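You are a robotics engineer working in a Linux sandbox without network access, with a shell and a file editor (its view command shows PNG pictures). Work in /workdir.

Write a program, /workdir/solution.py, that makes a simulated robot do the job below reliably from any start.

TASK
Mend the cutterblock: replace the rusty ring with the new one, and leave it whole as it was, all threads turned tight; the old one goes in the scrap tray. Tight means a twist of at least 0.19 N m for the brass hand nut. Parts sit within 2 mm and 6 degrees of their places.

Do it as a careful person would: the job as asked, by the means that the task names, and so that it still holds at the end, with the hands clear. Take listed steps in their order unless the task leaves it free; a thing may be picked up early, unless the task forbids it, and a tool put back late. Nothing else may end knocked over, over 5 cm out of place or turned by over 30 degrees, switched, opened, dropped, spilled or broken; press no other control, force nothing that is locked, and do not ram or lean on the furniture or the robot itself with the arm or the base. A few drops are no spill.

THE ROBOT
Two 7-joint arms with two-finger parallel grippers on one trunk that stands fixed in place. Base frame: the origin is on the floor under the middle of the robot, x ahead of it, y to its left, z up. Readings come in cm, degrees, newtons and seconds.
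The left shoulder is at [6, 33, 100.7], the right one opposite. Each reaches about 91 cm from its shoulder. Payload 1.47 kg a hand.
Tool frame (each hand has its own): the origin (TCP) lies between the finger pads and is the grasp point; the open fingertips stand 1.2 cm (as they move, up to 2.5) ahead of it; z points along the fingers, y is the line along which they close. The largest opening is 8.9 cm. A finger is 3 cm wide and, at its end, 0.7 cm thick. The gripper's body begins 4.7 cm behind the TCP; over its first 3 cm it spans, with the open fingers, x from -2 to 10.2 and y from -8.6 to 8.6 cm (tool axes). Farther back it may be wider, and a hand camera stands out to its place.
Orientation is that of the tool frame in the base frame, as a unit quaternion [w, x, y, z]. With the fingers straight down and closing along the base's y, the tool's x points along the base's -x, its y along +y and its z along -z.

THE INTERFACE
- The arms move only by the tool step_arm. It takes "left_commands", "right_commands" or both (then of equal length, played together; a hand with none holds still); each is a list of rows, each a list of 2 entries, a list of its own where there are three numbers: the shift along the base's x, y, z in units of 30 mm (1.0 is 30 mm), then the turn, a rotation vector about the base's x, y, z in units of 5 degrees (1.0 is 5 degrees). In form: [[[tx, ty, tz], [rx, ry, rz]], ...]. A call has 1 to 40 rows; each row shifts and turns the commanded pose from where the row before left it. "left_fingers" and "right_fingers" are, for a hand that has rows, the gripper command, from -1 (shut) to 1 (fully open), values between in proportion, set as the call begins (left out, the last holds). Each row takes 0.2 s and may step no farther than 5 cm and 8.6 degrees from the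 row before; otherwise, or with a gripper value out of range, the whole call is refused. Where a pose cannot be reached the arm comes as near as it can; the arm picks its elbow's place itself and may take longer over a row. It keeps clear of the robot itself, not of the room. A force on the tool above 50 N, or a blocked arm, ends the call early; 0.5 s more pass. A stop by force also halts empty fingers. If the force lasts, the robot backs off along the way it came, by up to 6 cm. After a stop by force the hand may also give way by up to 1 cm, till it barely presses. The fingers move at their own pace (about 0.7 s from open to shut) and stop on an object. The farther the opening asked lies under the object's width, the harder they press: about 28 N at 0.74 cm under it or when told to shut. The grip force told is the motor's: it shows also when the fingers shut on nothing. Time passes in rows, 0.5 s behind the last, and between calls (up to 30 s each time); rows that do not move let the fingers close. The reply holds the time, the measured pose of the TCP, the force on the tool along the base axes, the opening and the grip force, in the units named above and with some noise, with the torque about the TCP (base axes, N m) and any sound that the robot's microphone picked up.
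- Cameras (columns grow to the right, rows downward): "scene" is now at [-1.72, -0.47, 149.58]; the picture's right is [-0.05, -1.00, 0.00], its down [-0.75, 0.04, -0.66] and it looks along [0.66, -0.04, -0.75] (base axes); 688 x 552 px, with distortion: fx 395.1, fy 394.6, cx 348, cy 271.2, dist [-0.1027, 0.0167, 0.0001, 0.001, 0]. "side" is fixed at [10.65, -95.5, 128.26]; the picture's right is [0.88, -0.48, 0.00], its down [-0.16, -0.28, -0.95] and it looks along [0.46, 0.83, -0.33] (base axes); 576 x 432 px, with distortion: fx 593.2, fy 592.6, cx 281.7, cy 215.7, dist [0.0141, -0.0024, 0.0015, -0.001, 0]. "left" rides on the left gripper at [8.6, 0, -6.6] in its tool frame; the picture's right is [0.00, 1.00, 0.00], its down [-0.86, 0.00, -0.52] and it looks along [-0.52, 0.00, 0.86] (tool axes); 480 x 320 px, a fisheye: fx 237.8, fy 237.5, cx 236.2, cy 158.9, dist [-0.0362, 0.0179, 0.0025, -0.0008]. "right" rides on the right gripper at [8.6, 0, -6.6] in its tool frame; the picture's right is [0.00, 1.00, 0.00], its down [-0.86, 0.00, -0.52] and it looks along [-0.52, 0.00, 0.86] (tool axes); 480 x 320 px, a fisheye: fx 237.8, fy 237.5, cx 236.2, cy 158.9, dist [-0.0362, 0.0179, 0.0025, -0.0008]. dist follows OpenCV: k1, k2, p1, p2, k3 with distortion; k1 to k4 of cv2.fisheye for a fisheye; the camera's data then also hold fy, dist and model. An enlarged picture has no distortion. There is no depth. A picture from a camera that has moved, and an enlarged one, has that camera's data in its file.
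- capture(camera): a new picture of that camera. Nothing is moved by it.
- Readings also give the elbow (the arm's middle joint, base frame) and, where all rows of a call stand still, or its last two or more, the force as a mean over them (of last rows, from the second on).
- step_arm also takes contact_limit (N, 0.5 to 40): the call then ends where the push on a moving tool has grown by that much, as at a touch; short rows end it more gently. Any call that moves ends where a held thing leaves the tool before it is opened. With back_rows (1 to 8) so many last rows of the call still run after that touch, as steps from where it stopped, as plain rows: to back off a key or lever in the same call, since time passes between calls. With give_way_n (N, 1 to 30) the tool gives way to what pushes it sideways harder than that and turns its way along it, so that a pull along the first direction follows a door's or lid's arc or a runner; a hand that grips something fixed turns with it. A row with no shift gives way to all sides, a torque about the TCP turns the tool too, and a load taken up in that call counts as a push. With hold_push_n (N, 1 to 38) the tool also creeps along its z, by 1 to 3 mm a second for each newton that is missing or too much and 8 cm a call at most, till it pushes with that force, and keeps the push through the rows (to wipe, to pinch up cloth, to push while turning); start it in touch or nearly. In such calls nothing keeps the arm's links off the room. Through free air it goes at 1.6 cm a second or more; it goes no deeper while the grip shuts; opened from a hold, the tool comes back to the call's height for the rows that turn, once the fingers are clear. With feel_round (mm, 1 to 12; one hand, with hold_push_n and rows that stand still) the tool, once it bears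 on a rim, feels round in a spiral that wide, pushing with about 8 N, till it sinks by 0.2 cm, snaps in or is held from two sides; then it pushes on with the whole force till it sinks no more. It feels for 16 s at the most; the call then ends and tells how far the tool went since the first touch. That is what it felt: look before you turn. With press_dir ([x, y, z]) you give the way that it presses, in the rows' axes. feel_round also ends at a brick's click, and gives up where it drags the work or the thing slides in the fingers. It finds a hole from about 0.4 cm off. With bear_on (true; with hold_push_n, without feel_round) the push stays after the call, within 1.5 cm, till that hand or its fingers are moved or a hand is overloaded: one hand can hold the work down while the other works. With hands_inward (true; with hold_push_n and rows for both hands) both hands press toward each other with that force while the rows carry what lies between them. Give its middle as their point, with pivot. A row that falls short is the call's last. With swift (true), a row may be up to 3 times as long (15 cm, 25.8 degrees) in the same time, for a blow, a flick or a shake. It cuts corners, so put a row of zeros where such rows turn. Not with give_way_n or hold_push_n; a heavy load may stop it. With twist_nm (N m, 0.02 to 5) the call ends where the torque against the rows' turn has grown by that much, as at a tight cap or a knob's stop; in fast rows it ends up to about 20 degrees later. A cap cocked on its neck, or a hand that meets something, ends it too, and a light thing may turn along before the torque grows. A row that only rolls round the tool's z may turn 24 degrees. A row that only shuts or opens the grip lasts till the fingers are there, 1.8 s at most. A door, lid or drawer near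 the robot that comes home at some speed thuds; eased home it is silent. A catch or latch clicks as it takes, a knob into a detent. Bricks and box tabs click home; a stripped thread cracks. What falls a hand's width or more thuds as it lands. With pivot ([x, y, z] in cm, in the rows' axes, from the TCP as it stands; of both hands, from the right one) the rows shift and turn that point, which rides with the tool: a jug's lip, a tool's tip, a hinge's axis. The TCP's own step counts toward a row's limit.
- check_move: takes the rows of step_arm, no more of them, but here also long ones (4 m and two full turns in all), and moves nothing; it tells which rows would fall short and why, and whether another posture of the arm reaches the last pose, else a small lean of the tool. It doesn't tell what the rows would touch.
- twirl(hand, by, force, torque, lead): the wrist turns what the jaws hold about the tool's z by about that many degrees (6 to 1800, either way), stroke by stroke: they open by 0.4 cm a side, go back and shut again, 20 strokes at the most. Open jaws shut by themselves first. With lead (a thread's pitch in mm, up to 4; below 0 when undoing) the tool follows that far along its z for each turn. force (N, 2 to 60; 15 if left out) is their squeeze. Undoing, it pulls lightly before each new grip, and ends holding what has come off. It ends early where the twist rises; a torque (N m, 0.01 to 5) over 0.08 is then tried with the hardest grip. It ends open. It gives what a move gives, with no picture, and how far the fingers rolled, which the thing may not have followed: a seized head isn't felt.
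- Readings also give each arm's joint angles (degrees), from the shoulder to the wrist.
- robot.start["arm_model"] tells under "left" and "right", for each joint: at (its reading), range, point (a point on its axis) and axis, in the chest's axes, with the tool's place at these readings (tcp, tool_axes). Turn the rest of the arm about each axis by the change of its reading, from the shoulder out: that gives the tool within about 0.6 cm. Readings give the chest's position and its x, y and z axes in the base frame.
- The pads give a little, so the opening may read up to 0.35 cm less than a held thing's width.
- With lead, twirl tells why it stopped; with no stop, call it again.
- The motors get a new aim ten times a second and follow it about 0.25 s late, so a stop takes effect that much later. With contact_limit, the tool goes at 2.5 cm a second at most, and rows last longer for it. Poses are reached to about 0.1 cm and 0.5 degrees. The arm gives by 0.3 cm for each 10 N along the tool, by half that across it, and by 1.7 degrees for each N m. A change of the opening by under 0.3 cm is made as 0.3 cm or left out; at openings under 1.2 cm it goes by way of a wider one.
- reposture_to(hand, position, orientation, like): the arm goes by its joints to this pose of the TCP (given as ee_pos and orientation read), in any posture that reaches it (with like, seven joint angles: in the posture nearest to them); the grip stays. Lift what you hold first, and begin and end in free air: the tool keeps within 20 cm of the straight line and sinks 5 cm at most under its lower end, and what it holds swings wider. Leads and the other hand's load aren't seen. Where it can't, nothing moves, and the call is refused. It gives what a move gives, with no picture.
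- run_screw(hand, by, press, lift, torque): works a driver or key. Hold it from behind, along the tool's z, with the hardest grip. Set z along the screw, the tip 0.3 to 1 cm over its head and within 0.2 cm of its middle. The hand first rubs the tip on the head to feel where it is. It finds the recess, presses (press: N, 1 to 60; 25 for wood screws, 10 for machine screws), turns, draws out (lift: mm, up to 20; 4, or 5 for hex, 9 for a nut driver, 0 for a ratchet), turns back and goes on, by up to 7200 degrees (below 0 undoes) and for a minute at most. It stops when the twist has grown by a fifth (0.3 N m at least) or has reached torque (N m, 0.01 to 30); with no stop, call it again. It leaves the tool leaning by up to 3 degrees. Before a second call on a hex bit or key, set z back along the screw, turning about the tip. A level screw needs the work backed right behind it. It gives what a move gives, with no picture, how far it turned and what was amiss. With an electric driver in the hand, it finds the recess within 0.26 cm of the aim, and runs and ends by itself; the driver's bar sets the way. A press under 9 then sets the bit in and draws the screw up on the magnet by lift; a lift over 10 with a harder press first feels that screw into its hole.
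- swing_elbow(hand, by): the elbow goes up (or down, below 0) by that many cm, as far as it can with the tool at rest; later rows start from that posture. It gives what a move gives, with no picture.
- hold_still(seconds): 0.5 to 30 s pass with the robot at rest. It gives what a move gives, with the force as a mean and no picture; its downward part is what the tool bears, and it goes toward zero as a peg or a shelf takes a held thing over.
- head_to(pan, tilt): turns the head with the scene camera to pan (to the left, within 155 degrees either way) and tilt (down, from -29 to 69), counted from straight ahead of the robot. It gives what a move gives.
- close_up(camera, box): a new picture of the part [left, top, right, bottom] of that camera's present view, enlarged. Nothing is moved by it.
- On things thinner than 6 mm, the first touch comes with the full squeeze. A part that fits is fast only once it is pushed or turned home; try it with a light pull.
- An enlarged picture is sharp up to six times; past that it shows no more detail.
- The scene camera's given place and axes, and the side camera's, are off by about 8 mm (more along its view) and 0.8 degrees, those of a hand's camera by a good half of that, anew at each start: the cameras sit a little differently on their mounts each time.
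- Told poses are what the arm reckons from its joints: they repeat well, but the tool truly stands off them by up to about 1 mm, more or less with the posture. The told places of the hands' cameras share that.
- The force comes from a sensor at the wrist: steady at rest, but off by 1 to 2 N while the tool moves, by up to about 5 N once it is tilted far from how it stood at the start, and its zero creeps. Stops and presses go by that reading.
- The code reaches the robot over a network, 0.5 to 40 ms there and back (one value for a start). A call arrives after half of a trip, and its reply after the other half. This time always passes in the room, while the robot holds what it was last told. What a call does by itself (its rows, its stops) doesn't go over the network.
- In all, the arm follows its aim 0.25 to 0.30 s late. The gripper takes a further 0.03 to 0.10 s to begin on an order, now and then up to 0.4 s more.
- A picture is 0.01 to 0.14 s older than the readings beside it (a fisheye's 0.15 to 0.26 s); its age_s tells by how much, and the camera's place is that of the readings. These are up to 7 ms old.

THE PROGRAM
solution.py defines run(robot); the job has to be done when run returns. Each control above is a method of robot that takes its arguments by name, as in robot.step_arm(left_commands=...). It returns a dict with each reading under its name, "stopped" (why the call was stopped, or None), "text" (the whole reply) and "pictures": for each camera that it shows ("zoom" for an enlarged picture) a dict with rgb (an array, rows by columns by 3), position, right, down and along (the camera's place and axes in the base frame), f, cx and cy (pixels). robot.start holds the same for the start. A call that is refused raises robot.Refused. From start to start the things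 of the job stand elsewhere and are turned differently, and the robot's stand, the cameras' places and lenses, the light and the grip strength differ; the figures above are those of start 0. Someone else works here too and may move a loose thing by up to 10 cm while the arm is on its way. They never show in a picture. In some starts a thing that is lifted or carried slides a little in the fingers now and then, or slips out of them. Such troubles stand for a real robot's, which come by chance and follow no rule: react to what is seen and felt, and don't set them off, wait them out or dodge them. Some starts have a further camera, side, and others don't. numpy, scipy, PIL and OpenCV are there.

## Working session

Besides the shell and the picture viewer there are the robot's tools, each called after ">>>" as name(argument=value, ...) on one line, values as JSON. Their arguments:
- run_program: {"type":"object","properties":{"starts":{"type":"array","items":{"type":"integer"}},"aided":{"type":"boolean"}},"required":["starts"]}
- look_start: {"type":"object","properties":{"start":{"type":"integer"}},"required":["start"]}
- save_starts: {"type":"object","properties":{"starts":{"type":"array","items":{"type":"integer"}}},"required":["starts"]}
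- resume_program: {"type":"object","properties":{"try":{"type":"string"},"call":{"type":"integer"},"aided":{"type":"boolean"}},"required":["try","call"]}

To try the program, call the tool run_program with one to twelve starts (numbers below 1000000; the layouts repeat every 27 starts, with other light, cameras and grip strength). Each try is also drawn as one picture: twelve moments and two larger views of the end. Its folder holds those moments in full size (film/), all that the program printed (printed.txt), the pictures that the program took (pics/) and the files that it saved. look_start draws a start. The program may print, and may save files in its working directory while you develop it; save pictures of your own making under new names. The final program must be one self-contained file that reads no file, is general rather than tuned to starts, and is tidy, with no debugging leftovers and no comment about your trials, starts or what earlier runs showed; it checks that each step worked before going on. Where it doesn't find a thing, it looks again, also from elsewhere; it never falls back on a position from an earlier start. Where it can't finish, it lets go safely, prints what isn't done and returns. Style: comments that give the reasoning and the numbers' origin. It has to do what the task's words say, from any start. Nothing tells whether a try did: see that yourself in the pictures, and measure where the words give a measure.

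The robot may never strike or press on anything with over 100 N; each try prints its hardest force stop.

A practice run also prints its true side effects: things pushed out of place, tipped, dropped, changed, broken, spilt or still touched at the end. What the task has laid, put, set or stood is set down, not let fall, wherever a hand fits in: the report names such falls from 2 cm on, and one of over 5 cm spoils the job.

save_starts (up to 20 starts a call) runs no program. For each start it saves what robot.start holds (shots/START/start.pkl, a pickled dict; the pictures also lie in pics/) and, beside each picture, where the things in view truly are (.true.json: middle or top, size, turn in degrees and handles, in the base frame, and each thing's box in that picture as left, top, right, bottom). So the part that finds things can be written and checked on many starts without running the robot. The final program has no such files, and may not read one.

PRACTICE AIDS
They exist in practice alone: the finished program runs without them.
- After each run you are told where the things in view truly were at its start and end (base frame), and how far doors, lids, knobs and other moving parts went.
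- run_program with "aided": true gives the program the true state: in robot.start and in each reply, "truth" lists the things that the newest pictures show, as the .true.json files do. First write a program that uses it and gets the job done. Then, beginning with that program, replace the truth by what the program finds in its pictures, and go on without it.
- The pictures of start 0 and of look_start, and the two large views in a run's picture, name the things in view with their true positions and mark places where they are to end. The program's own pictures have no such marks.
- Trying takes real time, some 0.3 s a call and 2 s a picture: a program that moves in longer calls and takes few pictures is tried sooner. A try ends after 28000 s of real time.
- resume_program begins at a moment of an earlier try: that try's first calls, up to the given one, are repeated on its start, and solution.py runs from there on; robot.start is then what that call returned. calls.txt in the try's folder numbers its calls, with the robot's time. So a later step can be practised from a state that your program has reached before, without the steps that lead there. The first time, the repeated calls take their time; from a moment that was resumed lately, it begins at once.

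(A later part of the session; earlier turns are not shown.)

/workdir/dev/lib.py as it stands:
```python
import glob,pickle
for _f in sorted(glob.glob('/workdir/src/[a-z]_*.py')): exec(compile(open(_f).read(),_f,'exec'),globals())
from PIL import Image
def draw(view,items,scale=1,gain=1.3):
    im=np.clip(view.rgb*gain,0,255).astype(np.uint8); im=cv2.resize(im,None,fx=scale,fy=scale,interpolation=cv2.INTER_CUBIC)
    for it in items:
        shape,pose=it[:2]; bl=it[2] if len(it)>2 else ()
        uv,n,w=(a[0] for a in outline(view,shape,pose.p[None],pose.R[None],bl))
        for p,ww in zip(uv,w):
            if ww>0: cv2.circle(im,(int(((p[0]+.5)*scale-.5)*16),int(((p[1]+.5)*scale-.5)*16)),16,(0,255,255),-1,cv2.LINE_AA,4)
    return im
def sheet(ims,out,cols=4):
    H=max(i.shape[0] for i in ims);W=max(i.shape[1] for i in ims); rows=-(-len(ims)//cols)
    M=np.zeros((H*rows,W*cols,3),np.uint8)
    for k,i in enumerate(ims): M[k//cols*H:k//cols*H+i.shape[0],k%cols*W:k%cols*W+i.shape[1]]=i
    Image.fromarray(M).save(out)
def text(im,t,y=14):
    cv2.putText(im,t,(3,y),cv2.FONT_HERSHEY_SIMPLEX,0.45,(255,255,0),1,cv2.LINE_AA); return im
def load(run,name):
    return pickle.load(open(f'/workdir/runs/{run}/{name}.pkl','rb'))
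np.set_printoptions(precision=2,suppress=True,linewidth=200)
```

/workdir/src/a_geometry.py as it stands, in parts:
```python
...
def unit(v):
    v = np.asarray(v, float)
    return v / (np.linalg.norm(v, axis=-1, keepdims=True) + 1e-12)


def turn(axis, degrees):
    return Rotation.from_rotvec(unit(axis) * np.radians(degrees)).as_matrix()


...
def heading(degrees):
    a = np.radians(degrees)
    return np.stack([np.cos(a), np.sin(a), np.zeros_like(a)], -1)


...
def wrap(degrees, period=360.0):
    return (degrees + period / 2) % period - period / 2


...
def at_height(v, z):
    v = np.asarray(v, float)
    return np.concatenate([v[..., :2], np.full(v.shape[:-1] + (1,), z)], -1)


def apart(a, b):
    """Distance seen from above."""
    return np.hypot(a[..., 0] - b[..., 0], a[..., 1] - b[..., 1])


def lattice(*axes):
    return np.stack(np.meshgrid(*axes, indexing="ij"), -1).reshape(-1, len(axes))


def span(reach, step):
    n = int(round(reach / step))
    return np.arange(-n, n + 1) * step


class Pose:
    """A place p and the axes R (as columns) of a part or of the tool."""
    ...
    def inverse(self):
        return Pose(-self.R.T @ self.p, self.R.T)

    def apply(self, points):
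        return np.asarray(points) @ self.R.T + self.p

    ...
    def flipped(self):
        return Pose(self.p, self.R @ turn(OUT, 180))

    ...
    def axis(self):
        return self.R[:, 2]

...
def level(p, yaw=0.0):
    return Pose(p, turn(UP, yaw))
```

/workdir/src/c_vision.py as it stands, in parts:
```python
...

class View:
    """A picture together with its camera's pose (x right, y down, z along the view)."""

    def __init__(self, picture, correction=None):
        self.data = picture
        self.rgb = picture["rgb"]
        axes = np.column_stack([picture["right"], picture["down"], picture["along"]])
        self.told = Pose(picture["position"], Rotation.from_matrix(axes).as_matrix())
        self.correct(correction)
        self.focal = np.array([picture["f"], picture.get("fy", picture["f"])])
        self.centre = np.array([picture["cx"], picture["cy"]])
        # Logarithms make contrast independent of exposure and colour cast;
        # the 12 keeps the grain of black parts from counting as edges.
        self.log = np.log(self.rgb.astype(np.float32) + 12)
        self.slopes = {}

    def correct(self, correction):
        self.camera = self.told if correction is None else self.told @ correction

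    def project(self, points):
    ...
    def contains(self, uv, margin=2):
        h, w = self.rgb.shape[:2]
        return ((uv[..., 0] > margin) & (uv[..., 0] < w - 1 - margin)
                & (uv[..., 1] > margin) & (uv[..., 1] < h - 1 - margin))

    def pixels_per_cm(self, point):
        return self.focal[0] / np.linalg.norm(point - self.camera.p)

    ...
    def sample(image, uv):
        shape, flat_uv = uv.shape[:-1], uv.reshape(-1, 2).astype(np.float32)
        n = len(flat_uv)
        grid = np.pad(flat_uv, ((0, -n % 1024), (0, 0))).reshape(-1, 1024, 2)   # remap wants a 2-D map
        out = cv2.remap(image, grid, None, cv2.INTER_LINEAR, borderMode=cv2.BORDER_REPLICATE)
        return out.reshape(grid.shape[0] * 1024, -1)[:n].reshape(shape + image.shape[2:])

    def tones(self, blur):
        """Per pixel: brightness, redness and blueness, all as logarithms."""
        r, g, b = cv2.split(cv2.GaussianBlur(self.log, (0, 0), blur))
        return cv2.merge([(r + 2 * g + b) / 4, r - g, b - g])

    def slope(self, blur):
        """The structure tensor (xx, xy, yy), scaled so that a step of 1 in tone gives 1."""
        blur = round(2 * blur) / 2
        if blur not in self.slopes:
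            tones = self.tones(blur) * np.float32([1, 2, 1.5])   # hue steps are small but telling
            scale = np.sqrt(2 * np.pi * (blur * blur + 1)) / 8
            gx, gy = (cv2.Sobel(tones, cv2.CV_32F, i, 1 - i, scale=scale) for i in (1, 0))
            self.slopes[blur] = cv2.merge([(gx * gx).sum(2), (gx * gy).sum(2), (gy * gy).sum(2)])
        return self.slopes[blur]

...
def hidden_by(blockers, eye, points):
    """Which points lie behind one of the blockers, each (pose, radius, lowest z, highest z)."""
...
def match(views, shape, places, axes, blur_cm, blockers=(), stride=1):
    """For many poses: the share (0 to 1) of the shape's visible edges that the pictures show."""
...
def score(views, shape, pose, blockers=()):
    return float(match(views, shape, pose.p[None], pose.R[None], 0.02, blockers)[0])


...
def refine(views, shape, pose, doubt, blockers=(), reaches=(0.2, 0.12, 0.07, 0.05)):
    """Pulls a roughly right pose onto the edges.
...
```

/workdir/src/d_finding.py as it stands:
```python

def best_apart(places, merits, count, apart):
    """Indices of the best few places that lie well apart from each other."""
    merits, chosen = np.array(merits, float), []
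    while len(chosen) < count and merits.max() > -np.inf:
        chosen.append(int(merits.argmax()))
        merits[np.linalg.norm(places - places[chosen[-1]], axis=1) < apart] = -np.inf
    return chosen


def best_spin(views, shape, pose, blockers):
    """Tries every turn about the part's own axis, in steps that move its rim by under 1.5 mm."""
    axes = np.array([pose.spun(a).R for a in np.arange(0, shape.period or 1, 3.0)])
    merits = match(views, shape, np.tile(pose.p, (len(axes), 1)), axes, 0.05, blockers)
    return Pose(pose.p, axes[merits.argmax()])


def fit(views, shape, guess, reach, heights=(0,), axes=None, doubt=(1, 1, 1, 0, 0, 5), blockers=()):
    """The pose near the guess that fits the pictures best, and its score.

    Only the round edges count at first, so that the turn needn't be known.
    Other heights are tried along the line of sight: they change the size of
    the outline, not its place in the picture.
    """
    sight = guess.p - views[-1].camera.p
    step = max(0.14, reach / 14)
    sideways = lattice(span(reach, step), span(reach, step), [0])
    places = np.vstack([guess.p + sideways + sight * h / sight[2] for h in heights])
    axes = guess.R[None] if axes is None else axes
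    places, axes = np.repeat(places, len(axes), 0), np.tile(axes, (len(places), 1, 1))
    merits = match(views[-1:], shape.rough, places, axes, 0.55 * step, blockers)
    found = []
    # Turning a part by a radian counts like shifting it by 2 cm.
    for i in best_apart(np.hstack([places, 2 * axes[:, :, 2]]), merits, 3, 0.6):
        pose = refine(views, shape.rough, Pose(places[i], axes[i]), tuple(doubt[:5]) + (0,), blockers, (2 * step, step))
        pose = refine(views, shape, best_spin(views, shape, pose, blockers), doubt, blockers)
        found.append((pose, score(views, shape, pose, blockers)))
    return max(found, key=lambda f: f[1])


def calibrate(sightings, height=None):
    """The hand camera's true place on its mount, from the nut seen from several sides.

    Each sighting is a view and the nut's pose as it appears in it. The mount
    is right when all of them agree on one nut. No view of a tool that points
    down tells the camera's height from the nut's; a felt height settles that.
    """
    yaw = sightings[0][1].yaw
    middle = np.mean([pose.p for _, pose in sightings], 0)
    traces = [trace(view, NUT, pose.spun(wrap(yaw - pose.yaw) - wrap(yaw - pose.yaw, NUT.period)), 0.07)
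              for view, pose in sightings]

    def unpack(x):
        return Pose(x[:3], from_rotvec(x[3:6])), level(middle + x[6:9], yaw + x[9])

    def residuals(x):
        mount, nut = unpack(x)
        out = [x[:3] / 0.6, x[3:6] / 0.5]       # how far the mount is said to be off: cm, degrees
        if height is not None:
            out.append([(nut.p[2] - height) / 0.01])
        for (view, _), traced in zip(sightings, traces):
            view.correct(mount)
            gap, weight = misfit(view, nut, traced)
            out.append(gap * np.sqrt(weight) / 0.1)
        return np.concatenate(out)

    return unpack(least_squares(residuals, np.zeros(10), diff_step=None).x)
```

```bash
cd /workdir; python3 - <<'E'
s=open('/workdir/src/c_vision.py').read()
s=s.replace('''class View:
    """A picture together''','''BENCH, GREY, BRASS, RUST, RED = range(5)


class View:
    """A picture together''')
s=s.replace('''        self.slopes = {}

''','''        self.slopes = {}
        self.bench_tone = np.zeros(3)

''')
s=s.replace('''    def slope(self, blur):''','''    def tones_at(self, points):
        return self.sample(self.tones(1.0), self.project(points))

    def colours(self, points):
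        """Names the colour at each point, judged against the green bench in the same light."""
        bright, red, blue = np.moveaxis(self.tones_at(points) - self.bench_tone, -1, 0)
        # Shadows and the stand's plate are darker and greener, but never redder.
        bench = (np.hypot(np.maximum(red, 0), blue) < 0.06) & (bright > -0.7) & (bright < 0.45)
        # Grey is 0.06 redder and 0.10 bluer than the bench. Seen from grey, the
        # tray and the bearing's seal lie at 8 degrees, rust at 30 and brass at 69.
        red, blue = red - 0.06, blue - 0.10
        hue = np.degrees(np.arctan2(-blue, red))
        grey = (np.hypot(red, blue) < 0.13) | (hue < -30) | (hue > 95)
        return np.select([bench, grey, hue > 50, hue > 17], [BENCH, GREY, BRASS, RUST], RED)

    def slope(self, blur):''')
open('/workdir/src/c_vision.py','w').write(s)
s=open('/workdir/src/d_finding.py').read()
i=s.index('def fit('); j=s.index('def calibrate')
s=s[:i]+'''def around(view, point, reach, heights=(0,)):
    """Places to try near a point.

    Other heights lie along the line of sight: they change the size of an
    outline, not its place in the picture.
    """
    step = np.clip(reach / 10, 0.14, 0.3)
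    sight = point - view.camera.p
    sideways = lattice(span(reach, step), span(reach, step), [0])
    return np.vstack([point + sideways + sight * h / sight[2] for h in heights]), step


def fit(views, shape, places, step, axes, doubt, blockers=(), either_face=False):
    """The best pose of a disc among the places (step apart) and axes, refined, and its score.

    Only the round edges count at first, so that the turn needn't be known.
    """
    places, axes = np.repeat(places, len(axes), 0), np.tile(axes, (len(places), 1, 1))
    merits = match(views[-1:], shape.rough, places, axes, 0.55 * step, blockers)
    found = []
    # Tilting a part by a radian counts like shifting it by 2 cm.
    for i in best_apart(np.hstack([places, 2 * axes[:, :, 2]]), merits, 3, 0.6):
        rough = refine(views, shape.rough, Pose(places[i], axes[i]), doubt[:5] + (0,), blockers, (2 * step, step))
        for pose in (rough, rough.flipped())[:1 + either_face]:
            pose = refine(views, shape, best_spin(views, shape, pose, blockers), doubt, blockers)
            found.append((pose, score(views, shape, pose, blockers)))
    return max(found, key=lambda f: f[1])


def fit_box(view, shape, centre, reach, blockers=()):
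    """The pose of a box that stands on the bench near the centre, and its score."""
    places = centre + lattice(span(reach, 0.4), span(reach, 0.4), [0])
    axes = np.array([turn(UP, a) for a in range(0, 180, 4)])
    places, axes = np.repeat(places, len(axes), 0), np.tile(axes, (len(places), 1, 1))
    i = match([view], shape, places, axes, 0.25, blockers, stride=2).argmax()
    pose = refine([view], shape, Pose(places[i], axes[i]), ON_A_PLANE, blockers, (0.5, 0.3, 0.2))
    return pose, score([view], shape, pose, blockers)


'''+s[j:]
s=s.replace('\ndef best_apart','''
# What is in doubt about a pose: x, y, z (cm), the two tilts and the turn (degrees).
ON_A_PLANE = (1, 1, 0, 0, 0, 5)
LEVEL = (1, 1, 1, 0, 0, 5)
ANYHOW = (1, 1, 1, 10, 10, 5)


def best_apart''',1)
s=s.replace(', diff_step=None','')
open('/workdir/src/d_finding.py','w').write(s+'\n')
E
cat > src/e_bench.py <<'E'

# ---------------------------------------------------------------- the bench

CELL = 0.5              # a map of all that the working arm can reach, and a little more
XS, YS = np.arange(30, 115, CELL), np.arange(-50, 80, CELL)
CELLS = lattice(XS, YS, [0]).reshape(len(XS), len(YS), 3)


def cells(cm):
    return int(round(cm / CELL))


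def cell_of(points):
    index = np.rint((points[..., :2] - CELLS[0, 0, :2]) / CELL).astype(int)
    return np.clip(index[..., 0], 0, len(XS) - 1), np.clip(index[..., 1], 0, len(YS) - 1)


def peaks(values, least):
    """The cells at which a map has a local maximum, highest first."""
    top = (values == ndimage.maximum_filter(values, cells(4))) & (values > least)
    return CELLS[top][np.argsort(-values[top])]


class Part:
    """One piece of the cutterblock. Its pose is None while it is held or not found."""

    def __init__(self, name, shape, colours, pose=None):
        self.name, self.shape, self.colours, self.pose = name, shape, colours, pose
        self.last_seen = None

    @property
    def solid(self):
        return self.pose, self.shape.radius, -self.shape.below, self.shape.above

    def height_when_resting(self, axis):
        """How high the origin is over a flat support, with the part's z along the axis."""
        s, upright = self.shape, axis[2]
        rim = s.radius * np.sqrt(max(0.0, 1 - upright ** 2)) + s.half * abs(upright)
        return max(rim, s.below * upright, -s.above * upright)

    def shares(self, view, pose):
        """How much of the face that the view shows has each colour.

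        At 1.7 cm from the axis lies the bearing's seal, and plain metal on the others.
        """
        face = np.sign(pose.axis @ (view.camera.p - pose.p)) * self.shape.half
        found = view.colours(pose.apply(heading(np.arange(0, 360, 10.0)) * 1.7 + UP * face))
        return np.bincount(found, minlength=5) / len(found)

    def has_its_colour(self, view, pose):
        return self.shares(view, pose)[list(self.colours)].sum() > 0.4


class Bench:
    """What is known of the bench and of the things on it."""

    def __init__(self):
        self.z = 74.0           # a usual bench; its true height follows from touching the nut
        self.stand = None       # the spindle's foot, at bench height, turned like its plate
        self.base = None        # the uppermost part on the spindle that is not being worked on
        self.tray = None
        self.parts = []         # the parts that are not beneath the base
        self.bare = np.zeros(CELLS.shape[:2], bool)
        self.to_tall = np.zeros(CELLS.shape[:2])

    def column(self):
        """The stack up to the base part, and the spindle, as things that hide others."""
        top = self.base.pose.p[2] + self.base.shape.half - self.z
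        return [(self.stand, RING.radius, 0, top), (self.stand, 0.95, 0, SPINDLE_TOP)]

    def spindle(self):
        return [(self.stand, 0.9, 0, SPINDLE_TOP - 1.4), (self.stand, 0.65, 0, SPINDLE_TOP)]

    def lying(self, without=None):
        return [part for part in self.parts if part.pose is not None and part is not without]

    def note(self, view):
        """Brings the map up to date from a wide view."""
        points = at_height(CELLS, self.z)
        solids = self.column() + [part.solid for part in self.lying()]
        widened = [(pose, radius + 0.8, low, high + 0.8) for pose, radius, low, high in solids]
        seen = view.shows(points) & ~hidden_by(widened, view.camera.p, points)
        bare = ndimage.median_filter(view.colours(points) == BENCH, 3)
        self.bare = np.where(seen, bare, self.bare)
        # Whatever covers a 16 cm square of bench and is none of the job's things
        # may be tall: the leaflet on its easel, other kit, or a corner never seen.
        covered = ~self.bare & np.maximum.accumulate(self.top_mask(), 0)
        if self.tray is not None:
            covered &= self.outside_tray(points) > 1
        self.to_tall = ndimage.distance_transform_edt(
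            ~ndimage.maximum_filter(ndimage.minimum_filter(covered, cells(16) + 1), cells(16) + 1)) * CELL

    def top_mask(self):
        """The bare cells that hang together: green specks on the leaflet or the floor are left out."""
        labels, _ = ndimage.label(ndimage.binary_opening(self.bare, iterations=cells(1)))
        sizes = np.bincount(labels.ravel())
        return (labels > 0) & (sizes[labels] > cells(12) ** 2)

    def outside_tray(self, points):
        """How far the points are outside the tray's outer wall; below 0 inside."""
        return (np.abs(self.tray.inverse().apply(points)[..., :2]) - TRAY_HALF).max(-1)

    def height_under(self, points, margin, without=None):
        """The top of whatever stands under each point, with all things widened by the margin."""
        from_axis = apart(points, self.stand.p)
        on_plate = np.abs(self.stand.inverse().apply(points)[:, :2]).max(1) - PLATE_HALF
        things = [(on_plate, self.z + PLATE_TOP), (self.to_tall[cell_of(points)], self.z + 35)]
        things += [(from_axis - radius, self.z + top) for _, radius, _, top in self.column()]
        things += [(apart(points, part.pose.p) - part.shape.radius,
                    part.pose.p[2] + part.height_when_resting(-part.pose.axis)) for part in self.lying(without)]
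        if self.tray is not None:
            outside = self.outside_tray(points)
            things += [(outside, self.z + TRAY_FLOOR), (np.abs(outside + TRAY_WALL) - TRAY_WALL, self.z + TRAY_TOP)]
        return np.max([np.where(distance < margin, top, self.z) for distance, top in things], 0)

    def room(self):
        """For each cell, how far it is to the nearest thing or to the bench's edge."""
        room = ndimage.distance_transform_edt(self.top_mask()) * CELL
        room = np.minimum(room, apart(CELLS, self.stand.p) - PLATE_HALF * 1.42)
        for part in self.lying():
            room = np.minimum(room, apart(CELLS, part.pose.p) - part.shape.radius)
        return room if self.tray is None else np.minimum(room, self.outside_tray(CELLS))

    def likely_stands(self, view):
        """Places with a brass disc on top of a grey column, as large as they should be, best first."""
        def share(offsets, kinds):
            return np.isin(view.colours(at_height(CELLS, self.z)[:, :, None] + offsets), kinds).mean(-1)

        circle = heading(np.arange(0, 360, 45.0))
        across = unit(np.cross(view.camera.axis, UP))
        nut = np.vstack([circle * 1.6 + UP * NUT_TOP, circle * 1.6 + UP * (NUT_TOP - 1)])
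        column = np.array([across * side + UP * z for side in (-2, 0, 2) for z in (3, 5, 7, 9)])
        merit = share(nut, [BRASS]) * share(column, [GREY, RUST])
        return at_height(peaks(ndimage.gaussian_filter(merit, 1), 0.25), self.z)

    def likely_trays(self, view):
        """The middles of red patches of about the tray's size."""
        points = at_height(CELLS, self.z + TRAY_TOP / 2)
        red = np.isin(view.colours(points), [RED]) & view.shows(points)
        return at_height(peaks(ndimage.gaussian_filter(red.astype(float), cells(4.5)), 0.3), self.z)

    def likely_parts(self, view):
        """The middles of patches of a part's size that are neither bench nor tray nor the stack."""
        points = at_height(CELLS, self.z + 1.2)
        widened = [(pose, radius + 0.3, low, high + 0.3) for pose, radius, low, high in self.column()]
        found = view.colours(points)
        odd = (found != BENCH) & view.shows(points) & ~hidden_by(widened, view.camera.p, points)
        if self.tray is not None:
            odd &= (found != RED) | (self.outside_tray(points) > 2)
        inner, outer = (ndimage.gaussian_filter(odd.astype(float), cm / CELL) for cm in (1.5, 4))
        # A part gives 0.35 or more, the long edge of a large thing up to 0.22.
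        on_bench = ndimage.distance_transform_edt(~self.top_mask()) * CELL < 8
        return at_height(peaks((inner - outer) * on_bench, 0.24), self.z + 1.2)
E
python3 - <<'E'
s=open('/workdir/src/c_vision.py').read()
s=s.replace('''    def pixels_per_cm(self, point):''','''    def shows(self, points):
        """Which points are in the picture, short of a fisheye's dark corners and of the fingers."""
        uv = self.project(points)
        central = unit(points - self.camera.p) @ self.camera.axis > 0.55
        return self.contains(uv) & central & (uv[..., 1] < self.last_row)

    def pixels_per_cm(self, point):''')
s=s.replace('''        self.bench_tone = np.zeros(3)
''','''        self.bench_tone = np.zeros(3)
        self.last_row = len(self.rgb)       # below this row the fingers or their load are in the way
''')
s=s.replace('''    def colours(self, points):''','''    def learn_bench(self, points):
        """Takes the bench's tone from points of which most lie on it."""
        self.bench_tone = np.median(self.tones_at(points[self.shows(points)]), 0)

    def colours(self, points):''')
open('/workdir/src/c_vision.py','w').write(s)
E
cat > /tmp/m.py <<'E'
exec(open('/workdir/dev/lib.py').read())
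import time
M=pickle.load(open('/workdir/dev/mounts013.pkl','rb'))
ims=[]
for s in (3,10,16,12,21,25,9,22,2,14):
    run=f'013_start{s}'; p=load(run,'scene'); T=p['truth']; v=View(p); t0=time.process_time()
    nut=np.array([t for t in T if 'nut' in t['name']][0]['centre']); tray=[t for t in T if 'tray' in t['name'] and 'centre' in t][0]; ring=[t for t in T if t['name']=='ring' and t['centre'][2]<75.5][0]
    b=Bench(); v.learn_bench(lattice(np.arange(55,85.),np.arange(-30,30.),[b.z]))
    st=b.likely_stands(v); b.stand=level(st[0]); b.base=Part('nut',NUT,[BRASS],level(at_height(st[0],88.4)))
    tr=b.likely_trays(v); b.tray,sc=fit_box(v,TRAY,tr[0],1.6); b.note(v); ps=b.likely_parts(v)
    print(s,'stand',len(st),(st[0]-nut)[:2],'tray',len(tr),(tr[0]-tray['centre'])[:2],(b.tray.p-tray['centre'])[:2],round(wrap(b.tray.yaw-tray['yaw'],180)),round(sc,2),'parts',len(ps),np.round(apart(ps,np.array(ring['centre'])),1),'t %.1f'%(time.process_time()-t0))
    def pic():
        im=v.sample(v.rgb,v.project(at_height(CELLS,74))).copy(); im[b.top_mask()]//=np.uint8([2,1,2]); im[b.to_tall==0,2]=255
        for q in ps: cv2.circle(im,tuple(int(i) for i in cell_of(q))[::-1],5,(255,255,0),1)
        return text(cv2.resize(im[::-1,::-1],None,fx=1.5,fy=1.5),str(s))
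    ims.append(pic())
    b.stand=level(at_height(nut,74))
    v=View(load(run,'n0_full'),Pose(*M[s])); v.last_row=190; v.learn_bench(at_height(CELLS,74)[b.top_mask()]); b.note(v); ps=b.likely_parts(v)
    pl,sc=fit_box(v,PLATE,b.stand.p,0,b.column()); print('    plate',round(wrap(pl.yaw,90),1),pl.p-b.stand.p,round(sc,2),'parts',np.round(apart(ps,np.array(ring['centre'])),1),end=' ')
    tr=b.likely_trays(v)
    if len(tr): tp,sc=fit_box(v,TRAY,tr[0],1.6); print('tray',(tr[0]-tray['centre'])[:2],(tp.p-tray['centre'])[:2],round(wrap(tp.yaw-tray['yaw'],180)),round(sc,2),end='')
    print()
    ims.append(pic())
sheet(ims,'/tmp/a.png',4)
E
python3 /tmp/m.py
```

```text
Traceback (most recent call last):
  File "/tmp/m.py", line 7, in <module>
    nut=np.array([t for t in T if 'nut' in t['name']][0]['centre']); tray=[t for t in T if 'tray' in t['name'] and 'centre' in t][0]; ring=[t for t in T if t['name']=='ring' and t['centre'][2]<75.5][0]
                                                                          ~~~~~~~~~~~~~~~~~~~~~~~~~~~~~~~~~~~~~~~~~~~~~~~~~~~~~~~^^^
IndexError: list index out of range
```

View /tmp/a.png

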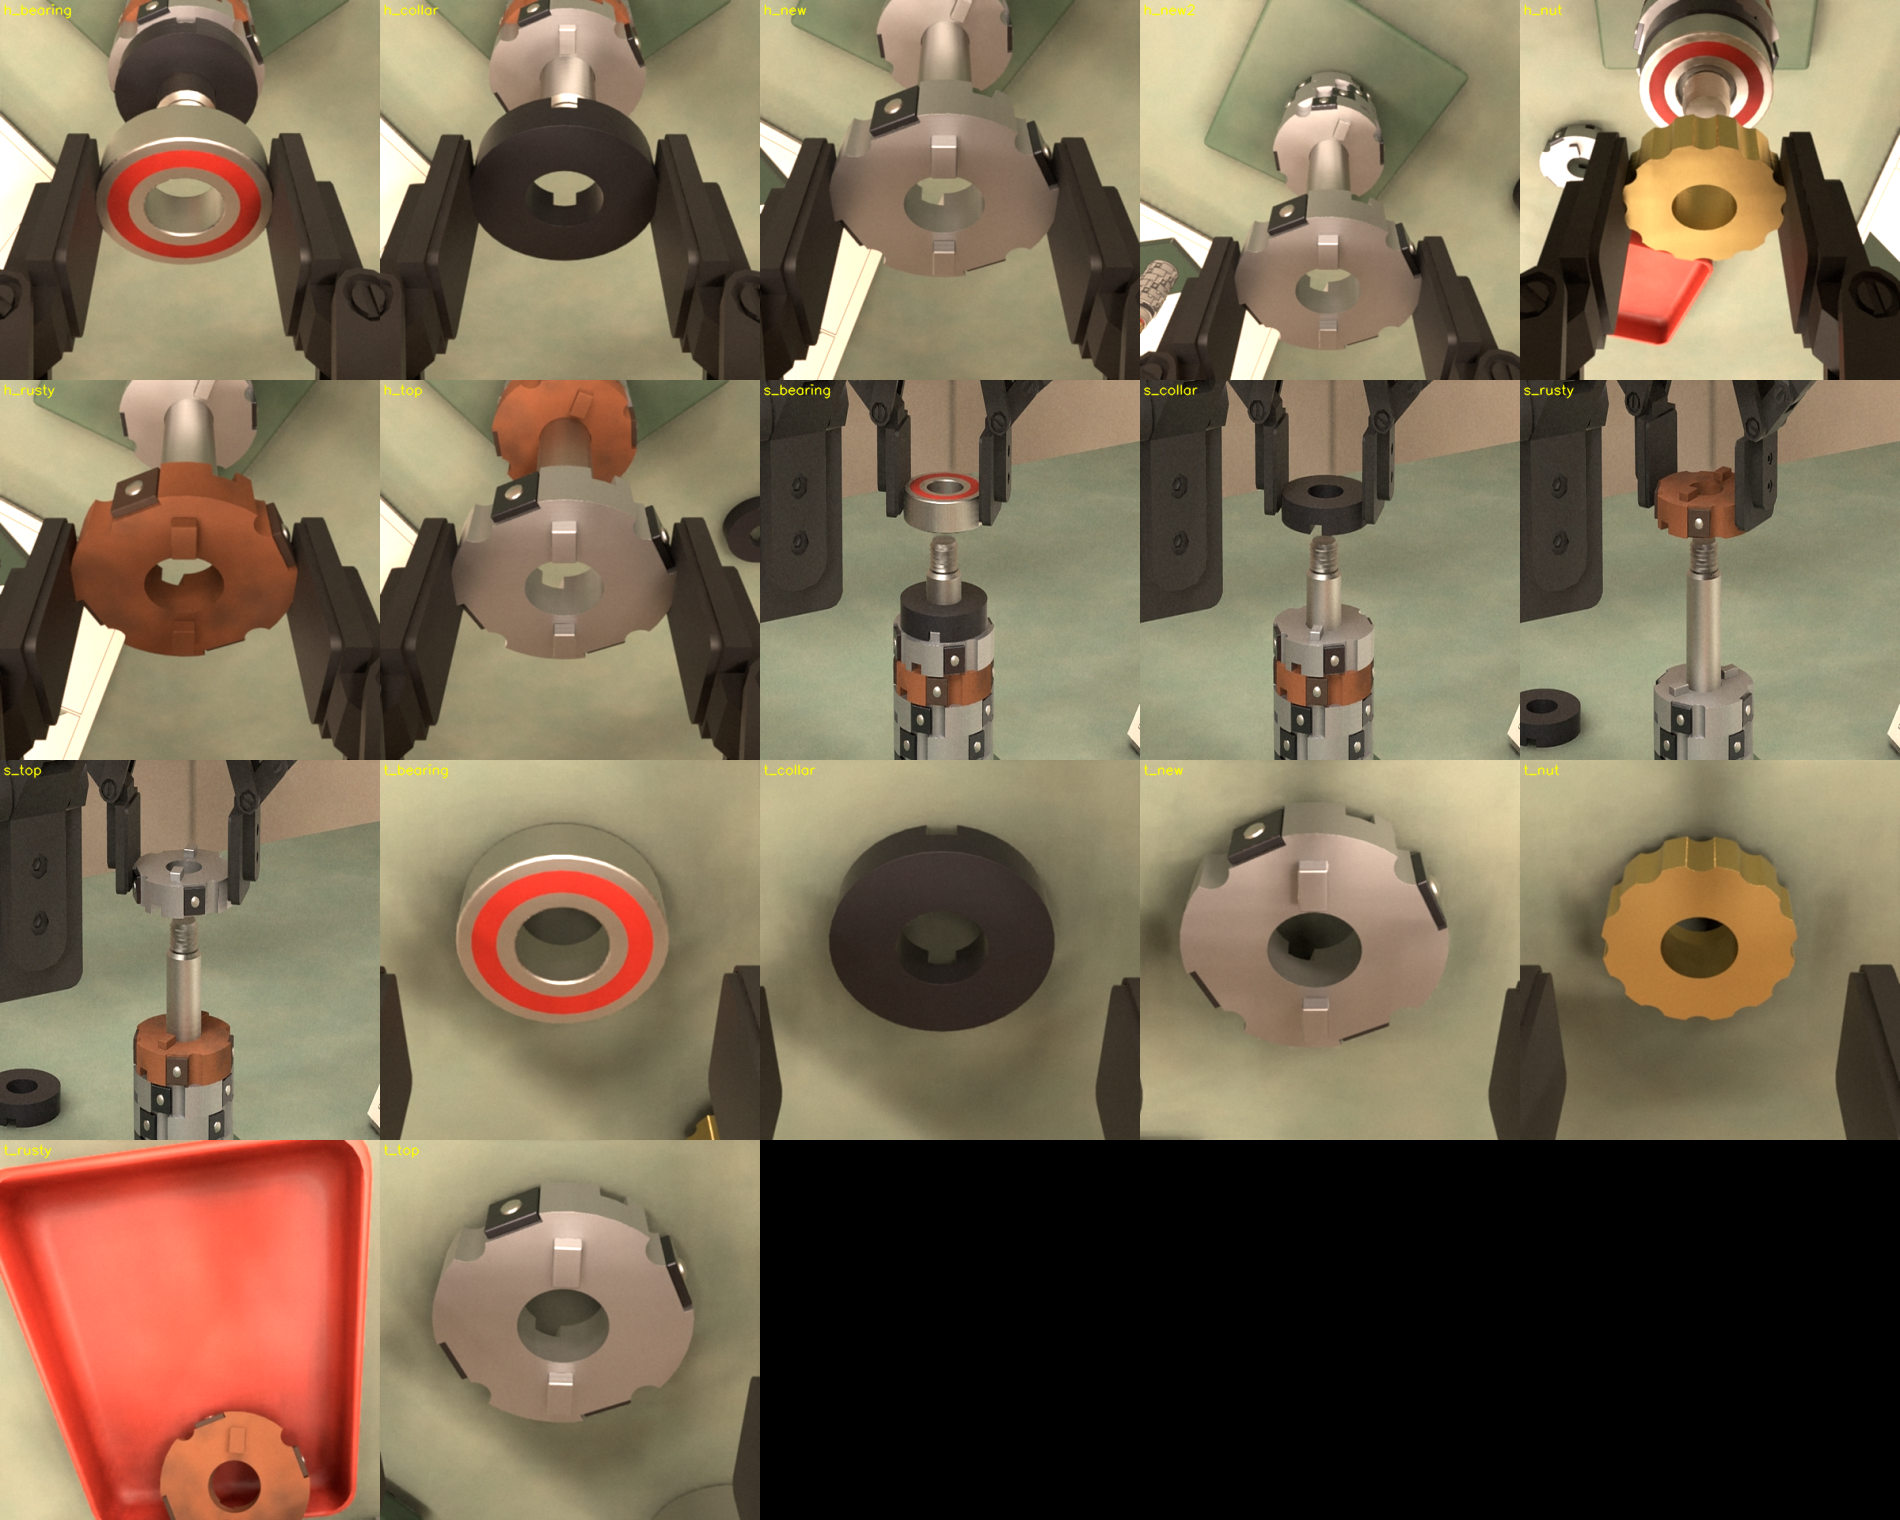

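```bash
cd /workdir; sed -i "s/tray=\[t for t in T if 'tray' in t\['name'\] and 'centre' in t\]\[0\]/tray=dict([t for t in T if 'tray' in t['name']][0]); tray['centre']=tray.get('centre',tray.get('top'))/" /tmp/m.py; python3 /tmp/m.py
```

```text
3 stand 17 [-36.    6.5] tray 1 [ 1.2 -0.5] [ 0.55 -0.77] 0 0.95 parts 17 [ 0.9 44.5 26.8 56.9 65.6 22.4 25.9 40.6 60.7 62.7 40.8 38.8 68.3 59.9 36.5 66.1 35.3] t 1.4
    plate 0.5 [-0.05 -0.22  0.  ] 0.85 parts [40.  18.2 36.5 36.1 54.6 55.1] tray [1.7 2.5] [0.1  0.85] 1 0.85
10 stand 40 [39. 28.] tray 1 [2.2 0.6] [1.61 0.72] 0 0.97 parts 19 [62.8  2.1 37.5 20.1 16.9 22.3 18.  58.1 28.3 44.8 16.5 18.2 70.8 70.9 71.  70.5 70.6 44.1 48.6] t 1.1
    plate 0.3 [ 0.12 -0.15  0.  ] 0.86 parts [ 0.1 15.7 21.  38.5 13.9 63.4] tray [1.2 0.6] [-0.1   0.23] 1 0.99
16 stand 18 [1.5 0. ] tray 1 [ 1.  -0.3] [ 0.4  -0.28] -1 0.97 parts 10 [ 0.8 55.2 22.2 37.8 25.  38.6 38.8 12.5 12.9 48.9] t 1.2
    plate -0.0 [ 0.05 -0.3   0.  ] 0.78 parts [ 0.5 20.8 19.3 32.3 28.  11.8 59.  21.7 11.6] tray [3.5 1.7] [ 2.   -0.02] 85 0.52
12 stand 27 [2.  1.5] tray 1 [2.1 0.5] [1.46 0.97] 0 0.94 parts 16 [ 1.1 64.2 52.  67.2 57.3 30.4 75.7 58.1 77.2 73.2 59.3 44.9 37.8 67.2 59.1 58.8] t 1.0
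    plate -2.7 [ 0.01 -0.07  0.  ] 0.74 parts [ 0.  27.8 13.8 27.4] 
21 stand 44 [0.5 0. ] tray 1 [ 0.3 -0.2] [-0.48 -0.56] 0 0.99 parts 11 [48.5  0.5 43.3 59.2 30.8 50.5 35.6 39.5 49.7 73.4 44.3] t 1.1
    plate 1.9 [ 0.02 -0.03  0.  ] 0.84 parts [40.8 23.8 31.4 36.  62.4 53.9] tray [ 1.3 -0.2] [-0.03  0.27] 0 0.99
25 stand 29 [-36.5   8. ] tray 1 [0.2 1.2] [-0.56  1.55] 0 0.93 parts 18 [ 0.9 55.5 42.5 28.4 20.4 32.6 17.4 26.1 26.4 38.7 42.9 25.7 54.2 29.7 52.8 39.7 27.  37.8] t 1.1
    plate 0.6 [-0.03 -0.28  0.  ] 0.81 parts [ 0.2 30.  24.5 27.2 26.5 57.3] tray [0.7 2.2] [-0.14  0.71] 0 0.9
9 stand 37 [45.  70.5] tray 1 [ 1.2 -1.2] [ 0.54 -1.02] 1 0.91 parts 12 [ 1.2 36.  29.1 17.1 58.  23.2 22.9 75.1 55.7 36.9 54.1 51.6] t 0.9
    plate -0.2 [ 0.06 -0.04  0.  ] 0.84 parts [ 0.1 28.1 21.4 29.1 31.2 23.1 23.3 54.4] tray [2.2 2.8] [0.54 1.28] -9 0.65
22 stand 20 [-37.   8.] tray 1 [ 1.6 -0.1] [ 1.25 -0.13] 0 0.98 parts 13 [ 1.2 57.1 41.8 18.9 28.5 16.7 36.1 42.7 49.1 20.7 25.8 20.2 54.8] t 1.3
    plate 2.4 [ 0.06 -0.01  0.  ] 0.81 parts [ 0.4 31.6 26.2 18.8 51.1 25.3 29.1 38.2] tray [-1.4  3.9] [0.07 2.58] -1 0.67
2 stand 21 [ 0.5 -0.5] tray 1 [ 0.5 -0.8] [-0.   -0.59] -1 0.95 parts 7 [ 0.6 49.8 36.  28.3 30.9 42.  42.1] t 1.0
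    plate 2.2 [ 0.08 -0.12  0.  ] 0.83 parts [ 0.8 12.9 33.8 28.5 31.  48.5 50.8] 
14 stand 31 [-37.5   6.5] tray 1 [-0.4 -0.2] [-1.21 -0.17] 0 0.95 parts 15 [57.9  1.3 35.1 19.3 28.  29.7 54.  15.4 39.2 44.9 19.8 18.9 26.4 52.5 53.5] t 1.3
    plate -0.1 [ 0.08 -0.15  0.  ] 0.8 parts [ 0.1 28.2 28.3 21.9 36.9 21.3 55.9 20.3] tray [2.1 1.8] [1.04 0.3 ] -1 0.64
```

View /tmp/a.png

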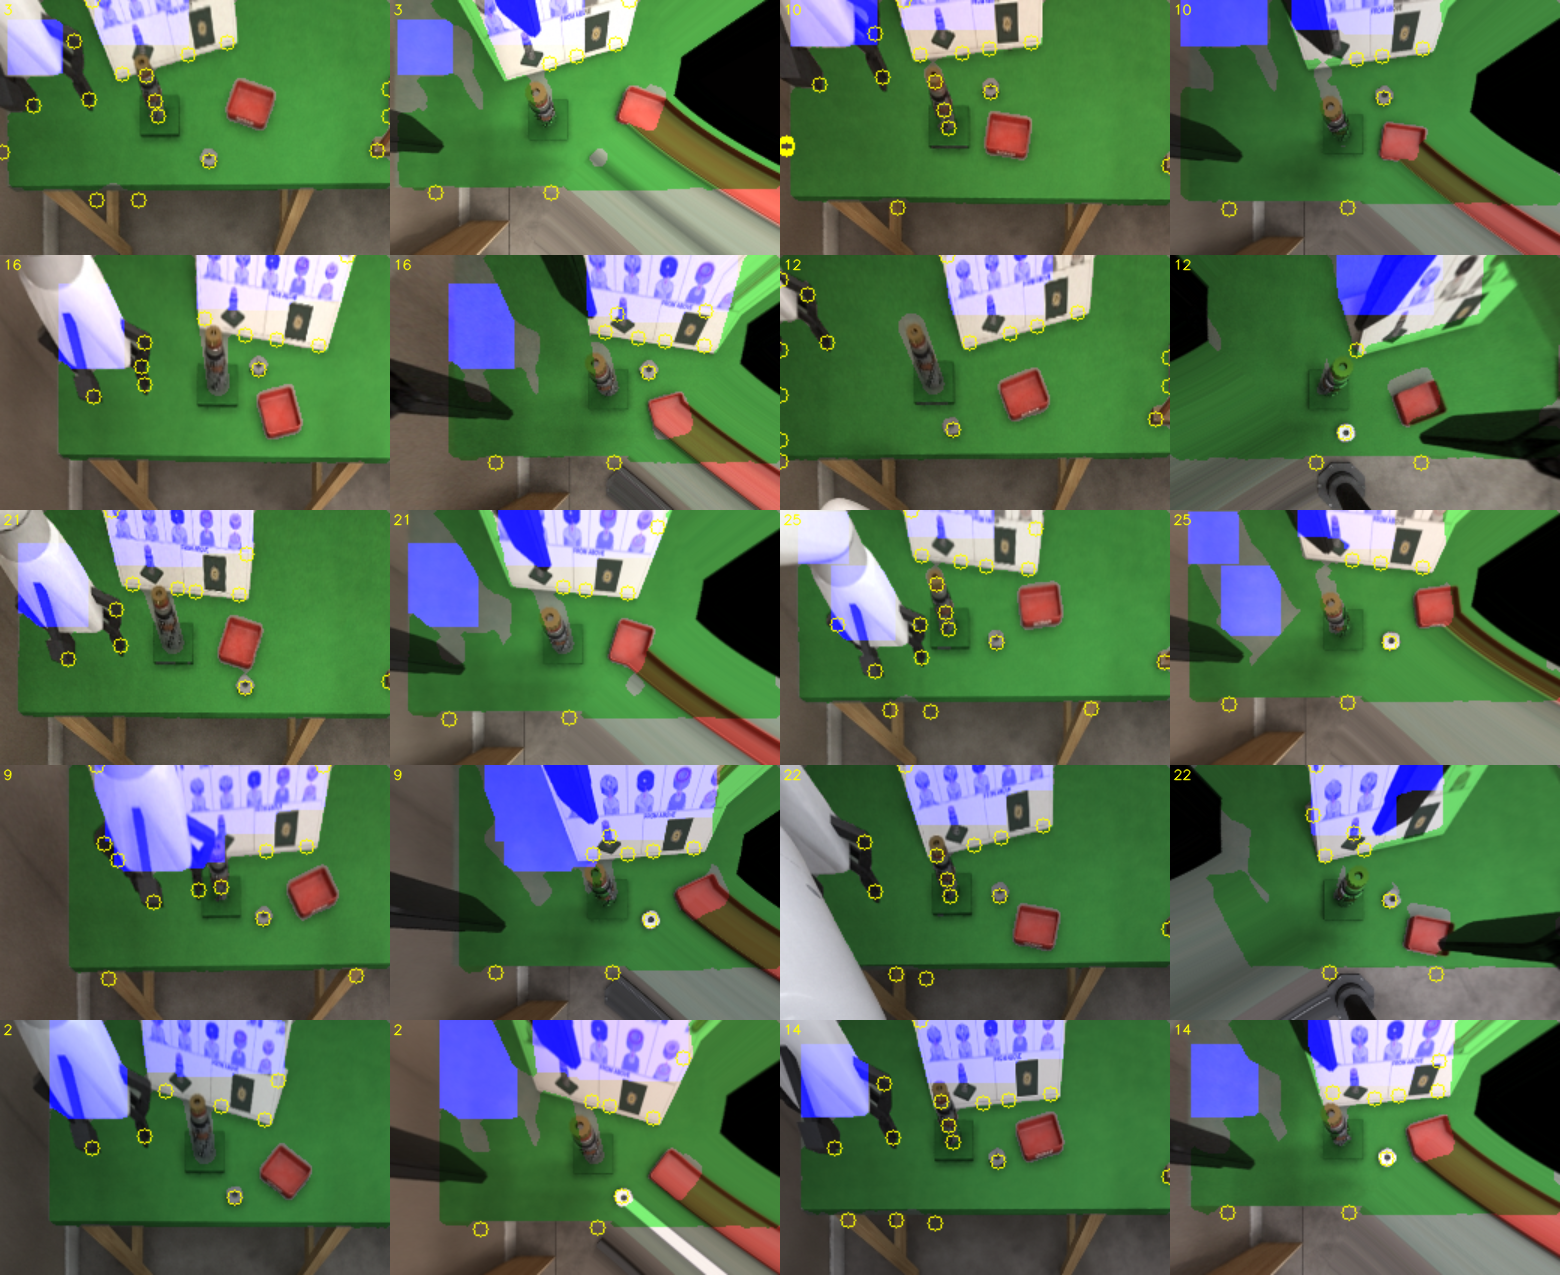

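```bash
cd /workdir; python3 - <<'E'
s=open('/workdir/src/e_bench.py').read()
s=s.replace('''        """Places with a brass disc on top of a grey column, as large as they should be, best first."""''','''        """Places with a brass disc on a grey column on a green plate, all full size, best first."""''')
s=s.replace('''        merit = share(nut, [BRASS]) * share(column, [GREY, RUST])
''','''        plate = circle * 5 + UP * PLATE_TOP
        merit = share(nut, [BRASS]) * share(column, [GREY]) * share(plate, [BENCH])
''')
s=s.replace("ndimage.gaussian_filter(merit, 1), 0.25)","ndimage.gaussian_filter(merit, 1), 0.15)")
i=s.index("        inner, outer = (ndimage")
s=s[:i]+'''        small = odd & ~wider_than(odd, 8)
        on_bench = ndimage.distance_transform_edt(~self.top_mask()) * CELL < 8
        # A flat part gives 0.55 or more here, one on its edge about 0.35.
        return at_height(peaks(ndimage.gaussian_filter(small * 1.0, cells(1.5)) * on_bench, 0.25), self.z + 1.2)
'''
s=s.replace('''class Part:''','''def wider_than(mask, cm):
    """The pieces of a mask in which a disc of that diameter fits."""
    core = ndimage.distance_transform_edt(mask) > cells(cm / 2)
    return ndimage.distance_transform_edt(~core) <= cells(cm / 2 + 1) if core.any() else core


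class Part:''')
s=s.replace('''        self.to_tall = ndimage.distance_transform_edt(
            ~ndimage.maximum_filter(ndimage.minimum_filter(covered, cells(16) + 1), cells(16) + 1)) * CELL
''','''        tall = covered & wider_than(covered, 16)
        self.to_tall = ndimage.distance_transform_edt(~tall) * CELL if tall.any() else np.full(tall.shape, np.inf)
''').replace("covers a 16 cm square of bench","covers 16 cm of bench across")
open('/workdir/src/e_bench.py','w').write(s)
E
sed -i 's/fit_box(v,TRAY,tr\[0\],1.6)/fit_box(v,TRAY,tr[0],2.4)/g' /tmp/m.py; python3 /tmp/m.py
cat > /tmp/n.py <<'E'
exec(open('/workdir/dev/lib.py').read())
import json
for s in range(27):
    st=pickle.load(open(f'shots/{s}/start.pkl','rb')); v=View(st['pictures']['scene']); T=json.load(open(f'shots/{s}/pics/000_scene.true.json'))['things']
    nut=np.array([t for t in T if 'nut' in t['name']][0]['centre'])
    b=Bench(); v.learn_bench(lattice(np.arange(55,85.),np.arange(-30,30.),[b.z])); st=b.likely_stands(v); print(s,np.round(apart(st,nut),1),end='; ')
E
python3 /tmp/n.py
```

```text
3 stand 11 [ 0.5 -0.5] tray 1 [ 1.2 -0.5] [ 0.55 -0.77] 0 0.95 parts 19 [68.7 68.8 68.8 68.8 68.8 52.6 39.9 47.9  0.9 58.2 40.1 64.7 62.6 43.  55.4 17.6 28.3 30.  31. ] t 2.0
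    plate 0.5 [-0.05 -0.22  0.  ] 0.85 parts [40.4 41.5 36.  15.6] tray [1.7 2.5] [-0.33 -0.31] 1 0.95
10 stand 32 [34.5 23.5] tray 1 [2.2 0.6] [1.61 0.72] 0 0.97 parts 10 [23.7 16.8 19.4 62.8 39.8  2.1 23.4 21.6 20.5 24.4] t 1.2
    plate 0.3 [ 0.12 -0.15  0.  ] 0.86 parts [24.8  0.1 21.  16.1 36.8] tray [1.2 0.6] [-0.1   0.23] 1 0.99
16 stand 14 [1.5 0. ] tray 1 [ 1.  -0.3] [ 0.4  -0.28] -1 0.97 parts 8 [56.   0.8 38.2 38.7 15.3 19.9 15.3 23.7] t 1.7
    plate -0.0 [ 0.05 -0.3   0.  ] 0.78 parts [21.  19.3  0.4 18.5 30.5] tray [3.5 1.7] [ 1.07 -0.66] -90 0.91
12 stand 23 [2.5 1.5] tray 1 [2.1 0.5] [1.46 0.97] 0 0.94 parts 20 [58.  60.1  1.1 64.4 58.1 73.  54.8 34.  65.6 75.6 58.4 58.6 58.7 58.5 58.5 58.4 58.8 27.6 11.7 25.8] t 1.4
    plate -2.7 [ 0.01 -0.07  0.  ] 0.74 parts [ 0.  28.3] 
21 stand 39 [0.5 0. ] tray 1 [ 0.3 -0.2] [-0.48 -0.56] 0 0.99 parts 7 [47.1 30.4  0.5 48.5 47.6 37.5 31.4] t 1.2
    plate 1.9 [ 0.02 -0.03  0.  ] 0.84 parts [36.9 41.5 31.3 21.1] tray [ 1.3 -0.2] [-0.03  0.27] 0 0.99
25 stand 24 [-0.5  1. ] tray 1 [0.2 1.2] [-0.56  1.55] 0 0.93 parts 9 [57.  42.8 25.5  0.9 26.9 34.  30.3 14.3 21.5] t 1.7
    plate 0.6 [-0.03 -0.28  0.  ] 0.81 parts [ 0.3 30.6 24.1 22.3 30. ] tray [0.7 2.2] [-0.01 -0.22] 0 0.96
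9 stand 4 [ 0.5 -1. ] tray 1 [ 1.2 -1.2] [ 0.54 -1.02] 1 0.91 parts 10 [29.7 36.7  1.2 57.3 23.6 29.8 20.9 23.1 20.7 26. ] t 1.5
    plate -0.2 [ 0.06 -0.04  0.  ] 0.84 parts [30.8  0.1 29.2 24.3 28.4 19.5] tray [2.2 2.8] [-0.35  0.28] -1 0.99
22 stand 14 [1.5 0.5] tray 1 [ 1.6 -0.1] [ 1.25 -0.13] 0 0.98 parts 7 [28.5 46.3 43.   1.2 57.1 21.5 28.4] t 1.5
    plate 2.4 [ 0.06 -0.01  0.  ] 0.81 parts [ 0.4 19.1 51.8] tray [-1.4  3.9] [-0.15  1.63] -1 0.75
2 stand 16 [ 0.5 -0.5] tray 1 [ 0.5 -0.8] [-0.   -0.59] -1 0.95 parts 9 [ 0.6 45.5 41.1 40.3 61.9 28.8 33.3 14.3 22.8] t 1.9
    plate 2.2 [ 0.08 -0.12  0.  ] 0.83 parts [ 0.8 32.3 27.2 10.6 33.8] 
14 stand 24 [-0.5  0. ] tray 1 [-0.4 -0.2] [-1.21 -0.17] 0 0.95 parts 10 [28.5 40.6 57.9 37.2  1.3 44.  20.4 26.9 16.1 14.5] t 1.3
    plate -0.1 [ 0.08 -0.15  0.  ] 0.8 parts [28.6  0.1 28.3 27.  20. ] tray [2.1 1.8] [-0.26 -0.08] -1 0.99
0 [ 4.  47.7 45.1 45.  44.  48.8 41.  35.3 47.6 44.7 43.8]; 1 [ 1.8 43.7 40.7 55.5 37.8 58.7 57.4 56.5 51.6 45.9 47.  52.3 50.5 42.9]; 2 [ 0.7 52.5 49.2 41.4 47.6 52.  44.9 47.7 44.9 37.4]; 3 [ 1.1 52.7 51.5 50.2]; 4 [ 1.8 52.3 46.3 54.4 49.9 58.2 48.4 57.3 42.5 60.8 53.7 58.1 49.9 50.6 45.3 44.  47.9 40.9 53.1]; 5 [ 1.1 43.2 49.1 45.  46.7 43.7 39.1 40.1 52.  46.1 41.1 37.5 54.1 37.2 43.3 40.2 40.5 51.2 47.9]; 6 [ 2.1 57.8 45.4 44.6 48.2 39.1 42.1 51.4 50.3 46.3 42.  54.5]; 7 [ 2.1 61.6 35.1 38.2 65.  57.  48.  54.  50.1 43.1 52.7 48.5 41.2 42.3 39.9 42.9 47.  52.7 49.  55.9 48.1 45.1 51.3 44.3 46.8 56.3 38.9 36.8 36.7 44.5 46.5 41.  42.5 32.1 58.9 47.  48.3 57.3 53. ]; 8 [ 1.5 37.2 33.7 39.8 49.6 47.1 51.3 46.7 36.8 49.5 39.2 54.2 39.7 42.8 50.7 43.5 38.2 41.  42.5 44.5 41.6 46.3 47.9 43.7 50.8 60.2 57.5 40.9 63.6 29.2 56.2 44.7 57.8]; 9 [1.]; 10 [ 2.9 42.2 46.7 40.5 74.  79.9 46.2 51.7 77.9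 43.  40.4 38.7 78.4 83.4]; 11 [ 1.1 42.9 46.  41.4 40.4 49.9 47.6 48.5 38.3 51.9 48.9 55.1 41.8 43.3 46.7 33.4]; 12 [ 2.9 43.7 44.4 61.2 52.1 87.  49.7 44.7 41.8 56.1 83.3 48.5 40.6 87.  57.3 64.  50.9]; 13 [ 1.6 49.2 36.5 42.7 39.5 43. ]; 14 [ 1.1 54.5 57.3 51.  37.  40.  47.6 38.7 45.3 42.5 42.3 43.7 52.8 42.1]; 15 [ 2.  52.1 41.4 42.6 46.6 37.1 39.5 37.  34.1 43.6 37.3 34.  42.4 39.9 36.8 33.6 37.8 40.9 42.4 35.1 57.3 42.3 54.2 50. ]; 16 [ 2.1 56.4 54.1 52.8 55.  47.4 42.9 50.9 39.3 62.2 50.5 45.2 44.7 47.9 56.2 40.6]; 17 [ 2.1 30.1 44.9 46.1 48.8 52.3 50.9 54.5 43.8 49.9 56.6]; 18 [48.4 47.3 52.5  1.6 54.4 56.4 47.2 43.4 54.1 50.9 54.7]; 19 [ 1.1 47.6 43.7 40.7 37.8 43.5 40.3 46.1 46.8 49.7 33.7]; 20 [ 1.  43.3 46.2 46.9 50.2 40.3 42.5 46.6 45.7 50.  48.3]; 21 [ 0.5 48.3 51.2 48.5 51.4 46.5 48.8 45.4 45.4 42.1 55.2 58.  27.6 51.3 37.2 40.5]; 22 [ 1.6 65.6 61.4 46.3 54.5 50.1 57.5 51.1 47.5 52.7 52.9 56.9 60.8 45.1 48.8 45.2]; 23 [ 3.2 53.5 52.2 49.4 48.7 46.5 44.  46.1 48.4 58.3 61.5 41.2 44.7 57.1 54.8 64.6 37.6]; 24 [ 0.5 44.1 42.1 45.1 41.  46.1 38.9 35.9 37.2 43.  40. ]; 25 [ 1.6 44.6 42.1 48.3 49.2 32.9 50.1 46.8]; 26 [ 0.7 50.3 46.1 42.7 28.4 49.2]; 
```

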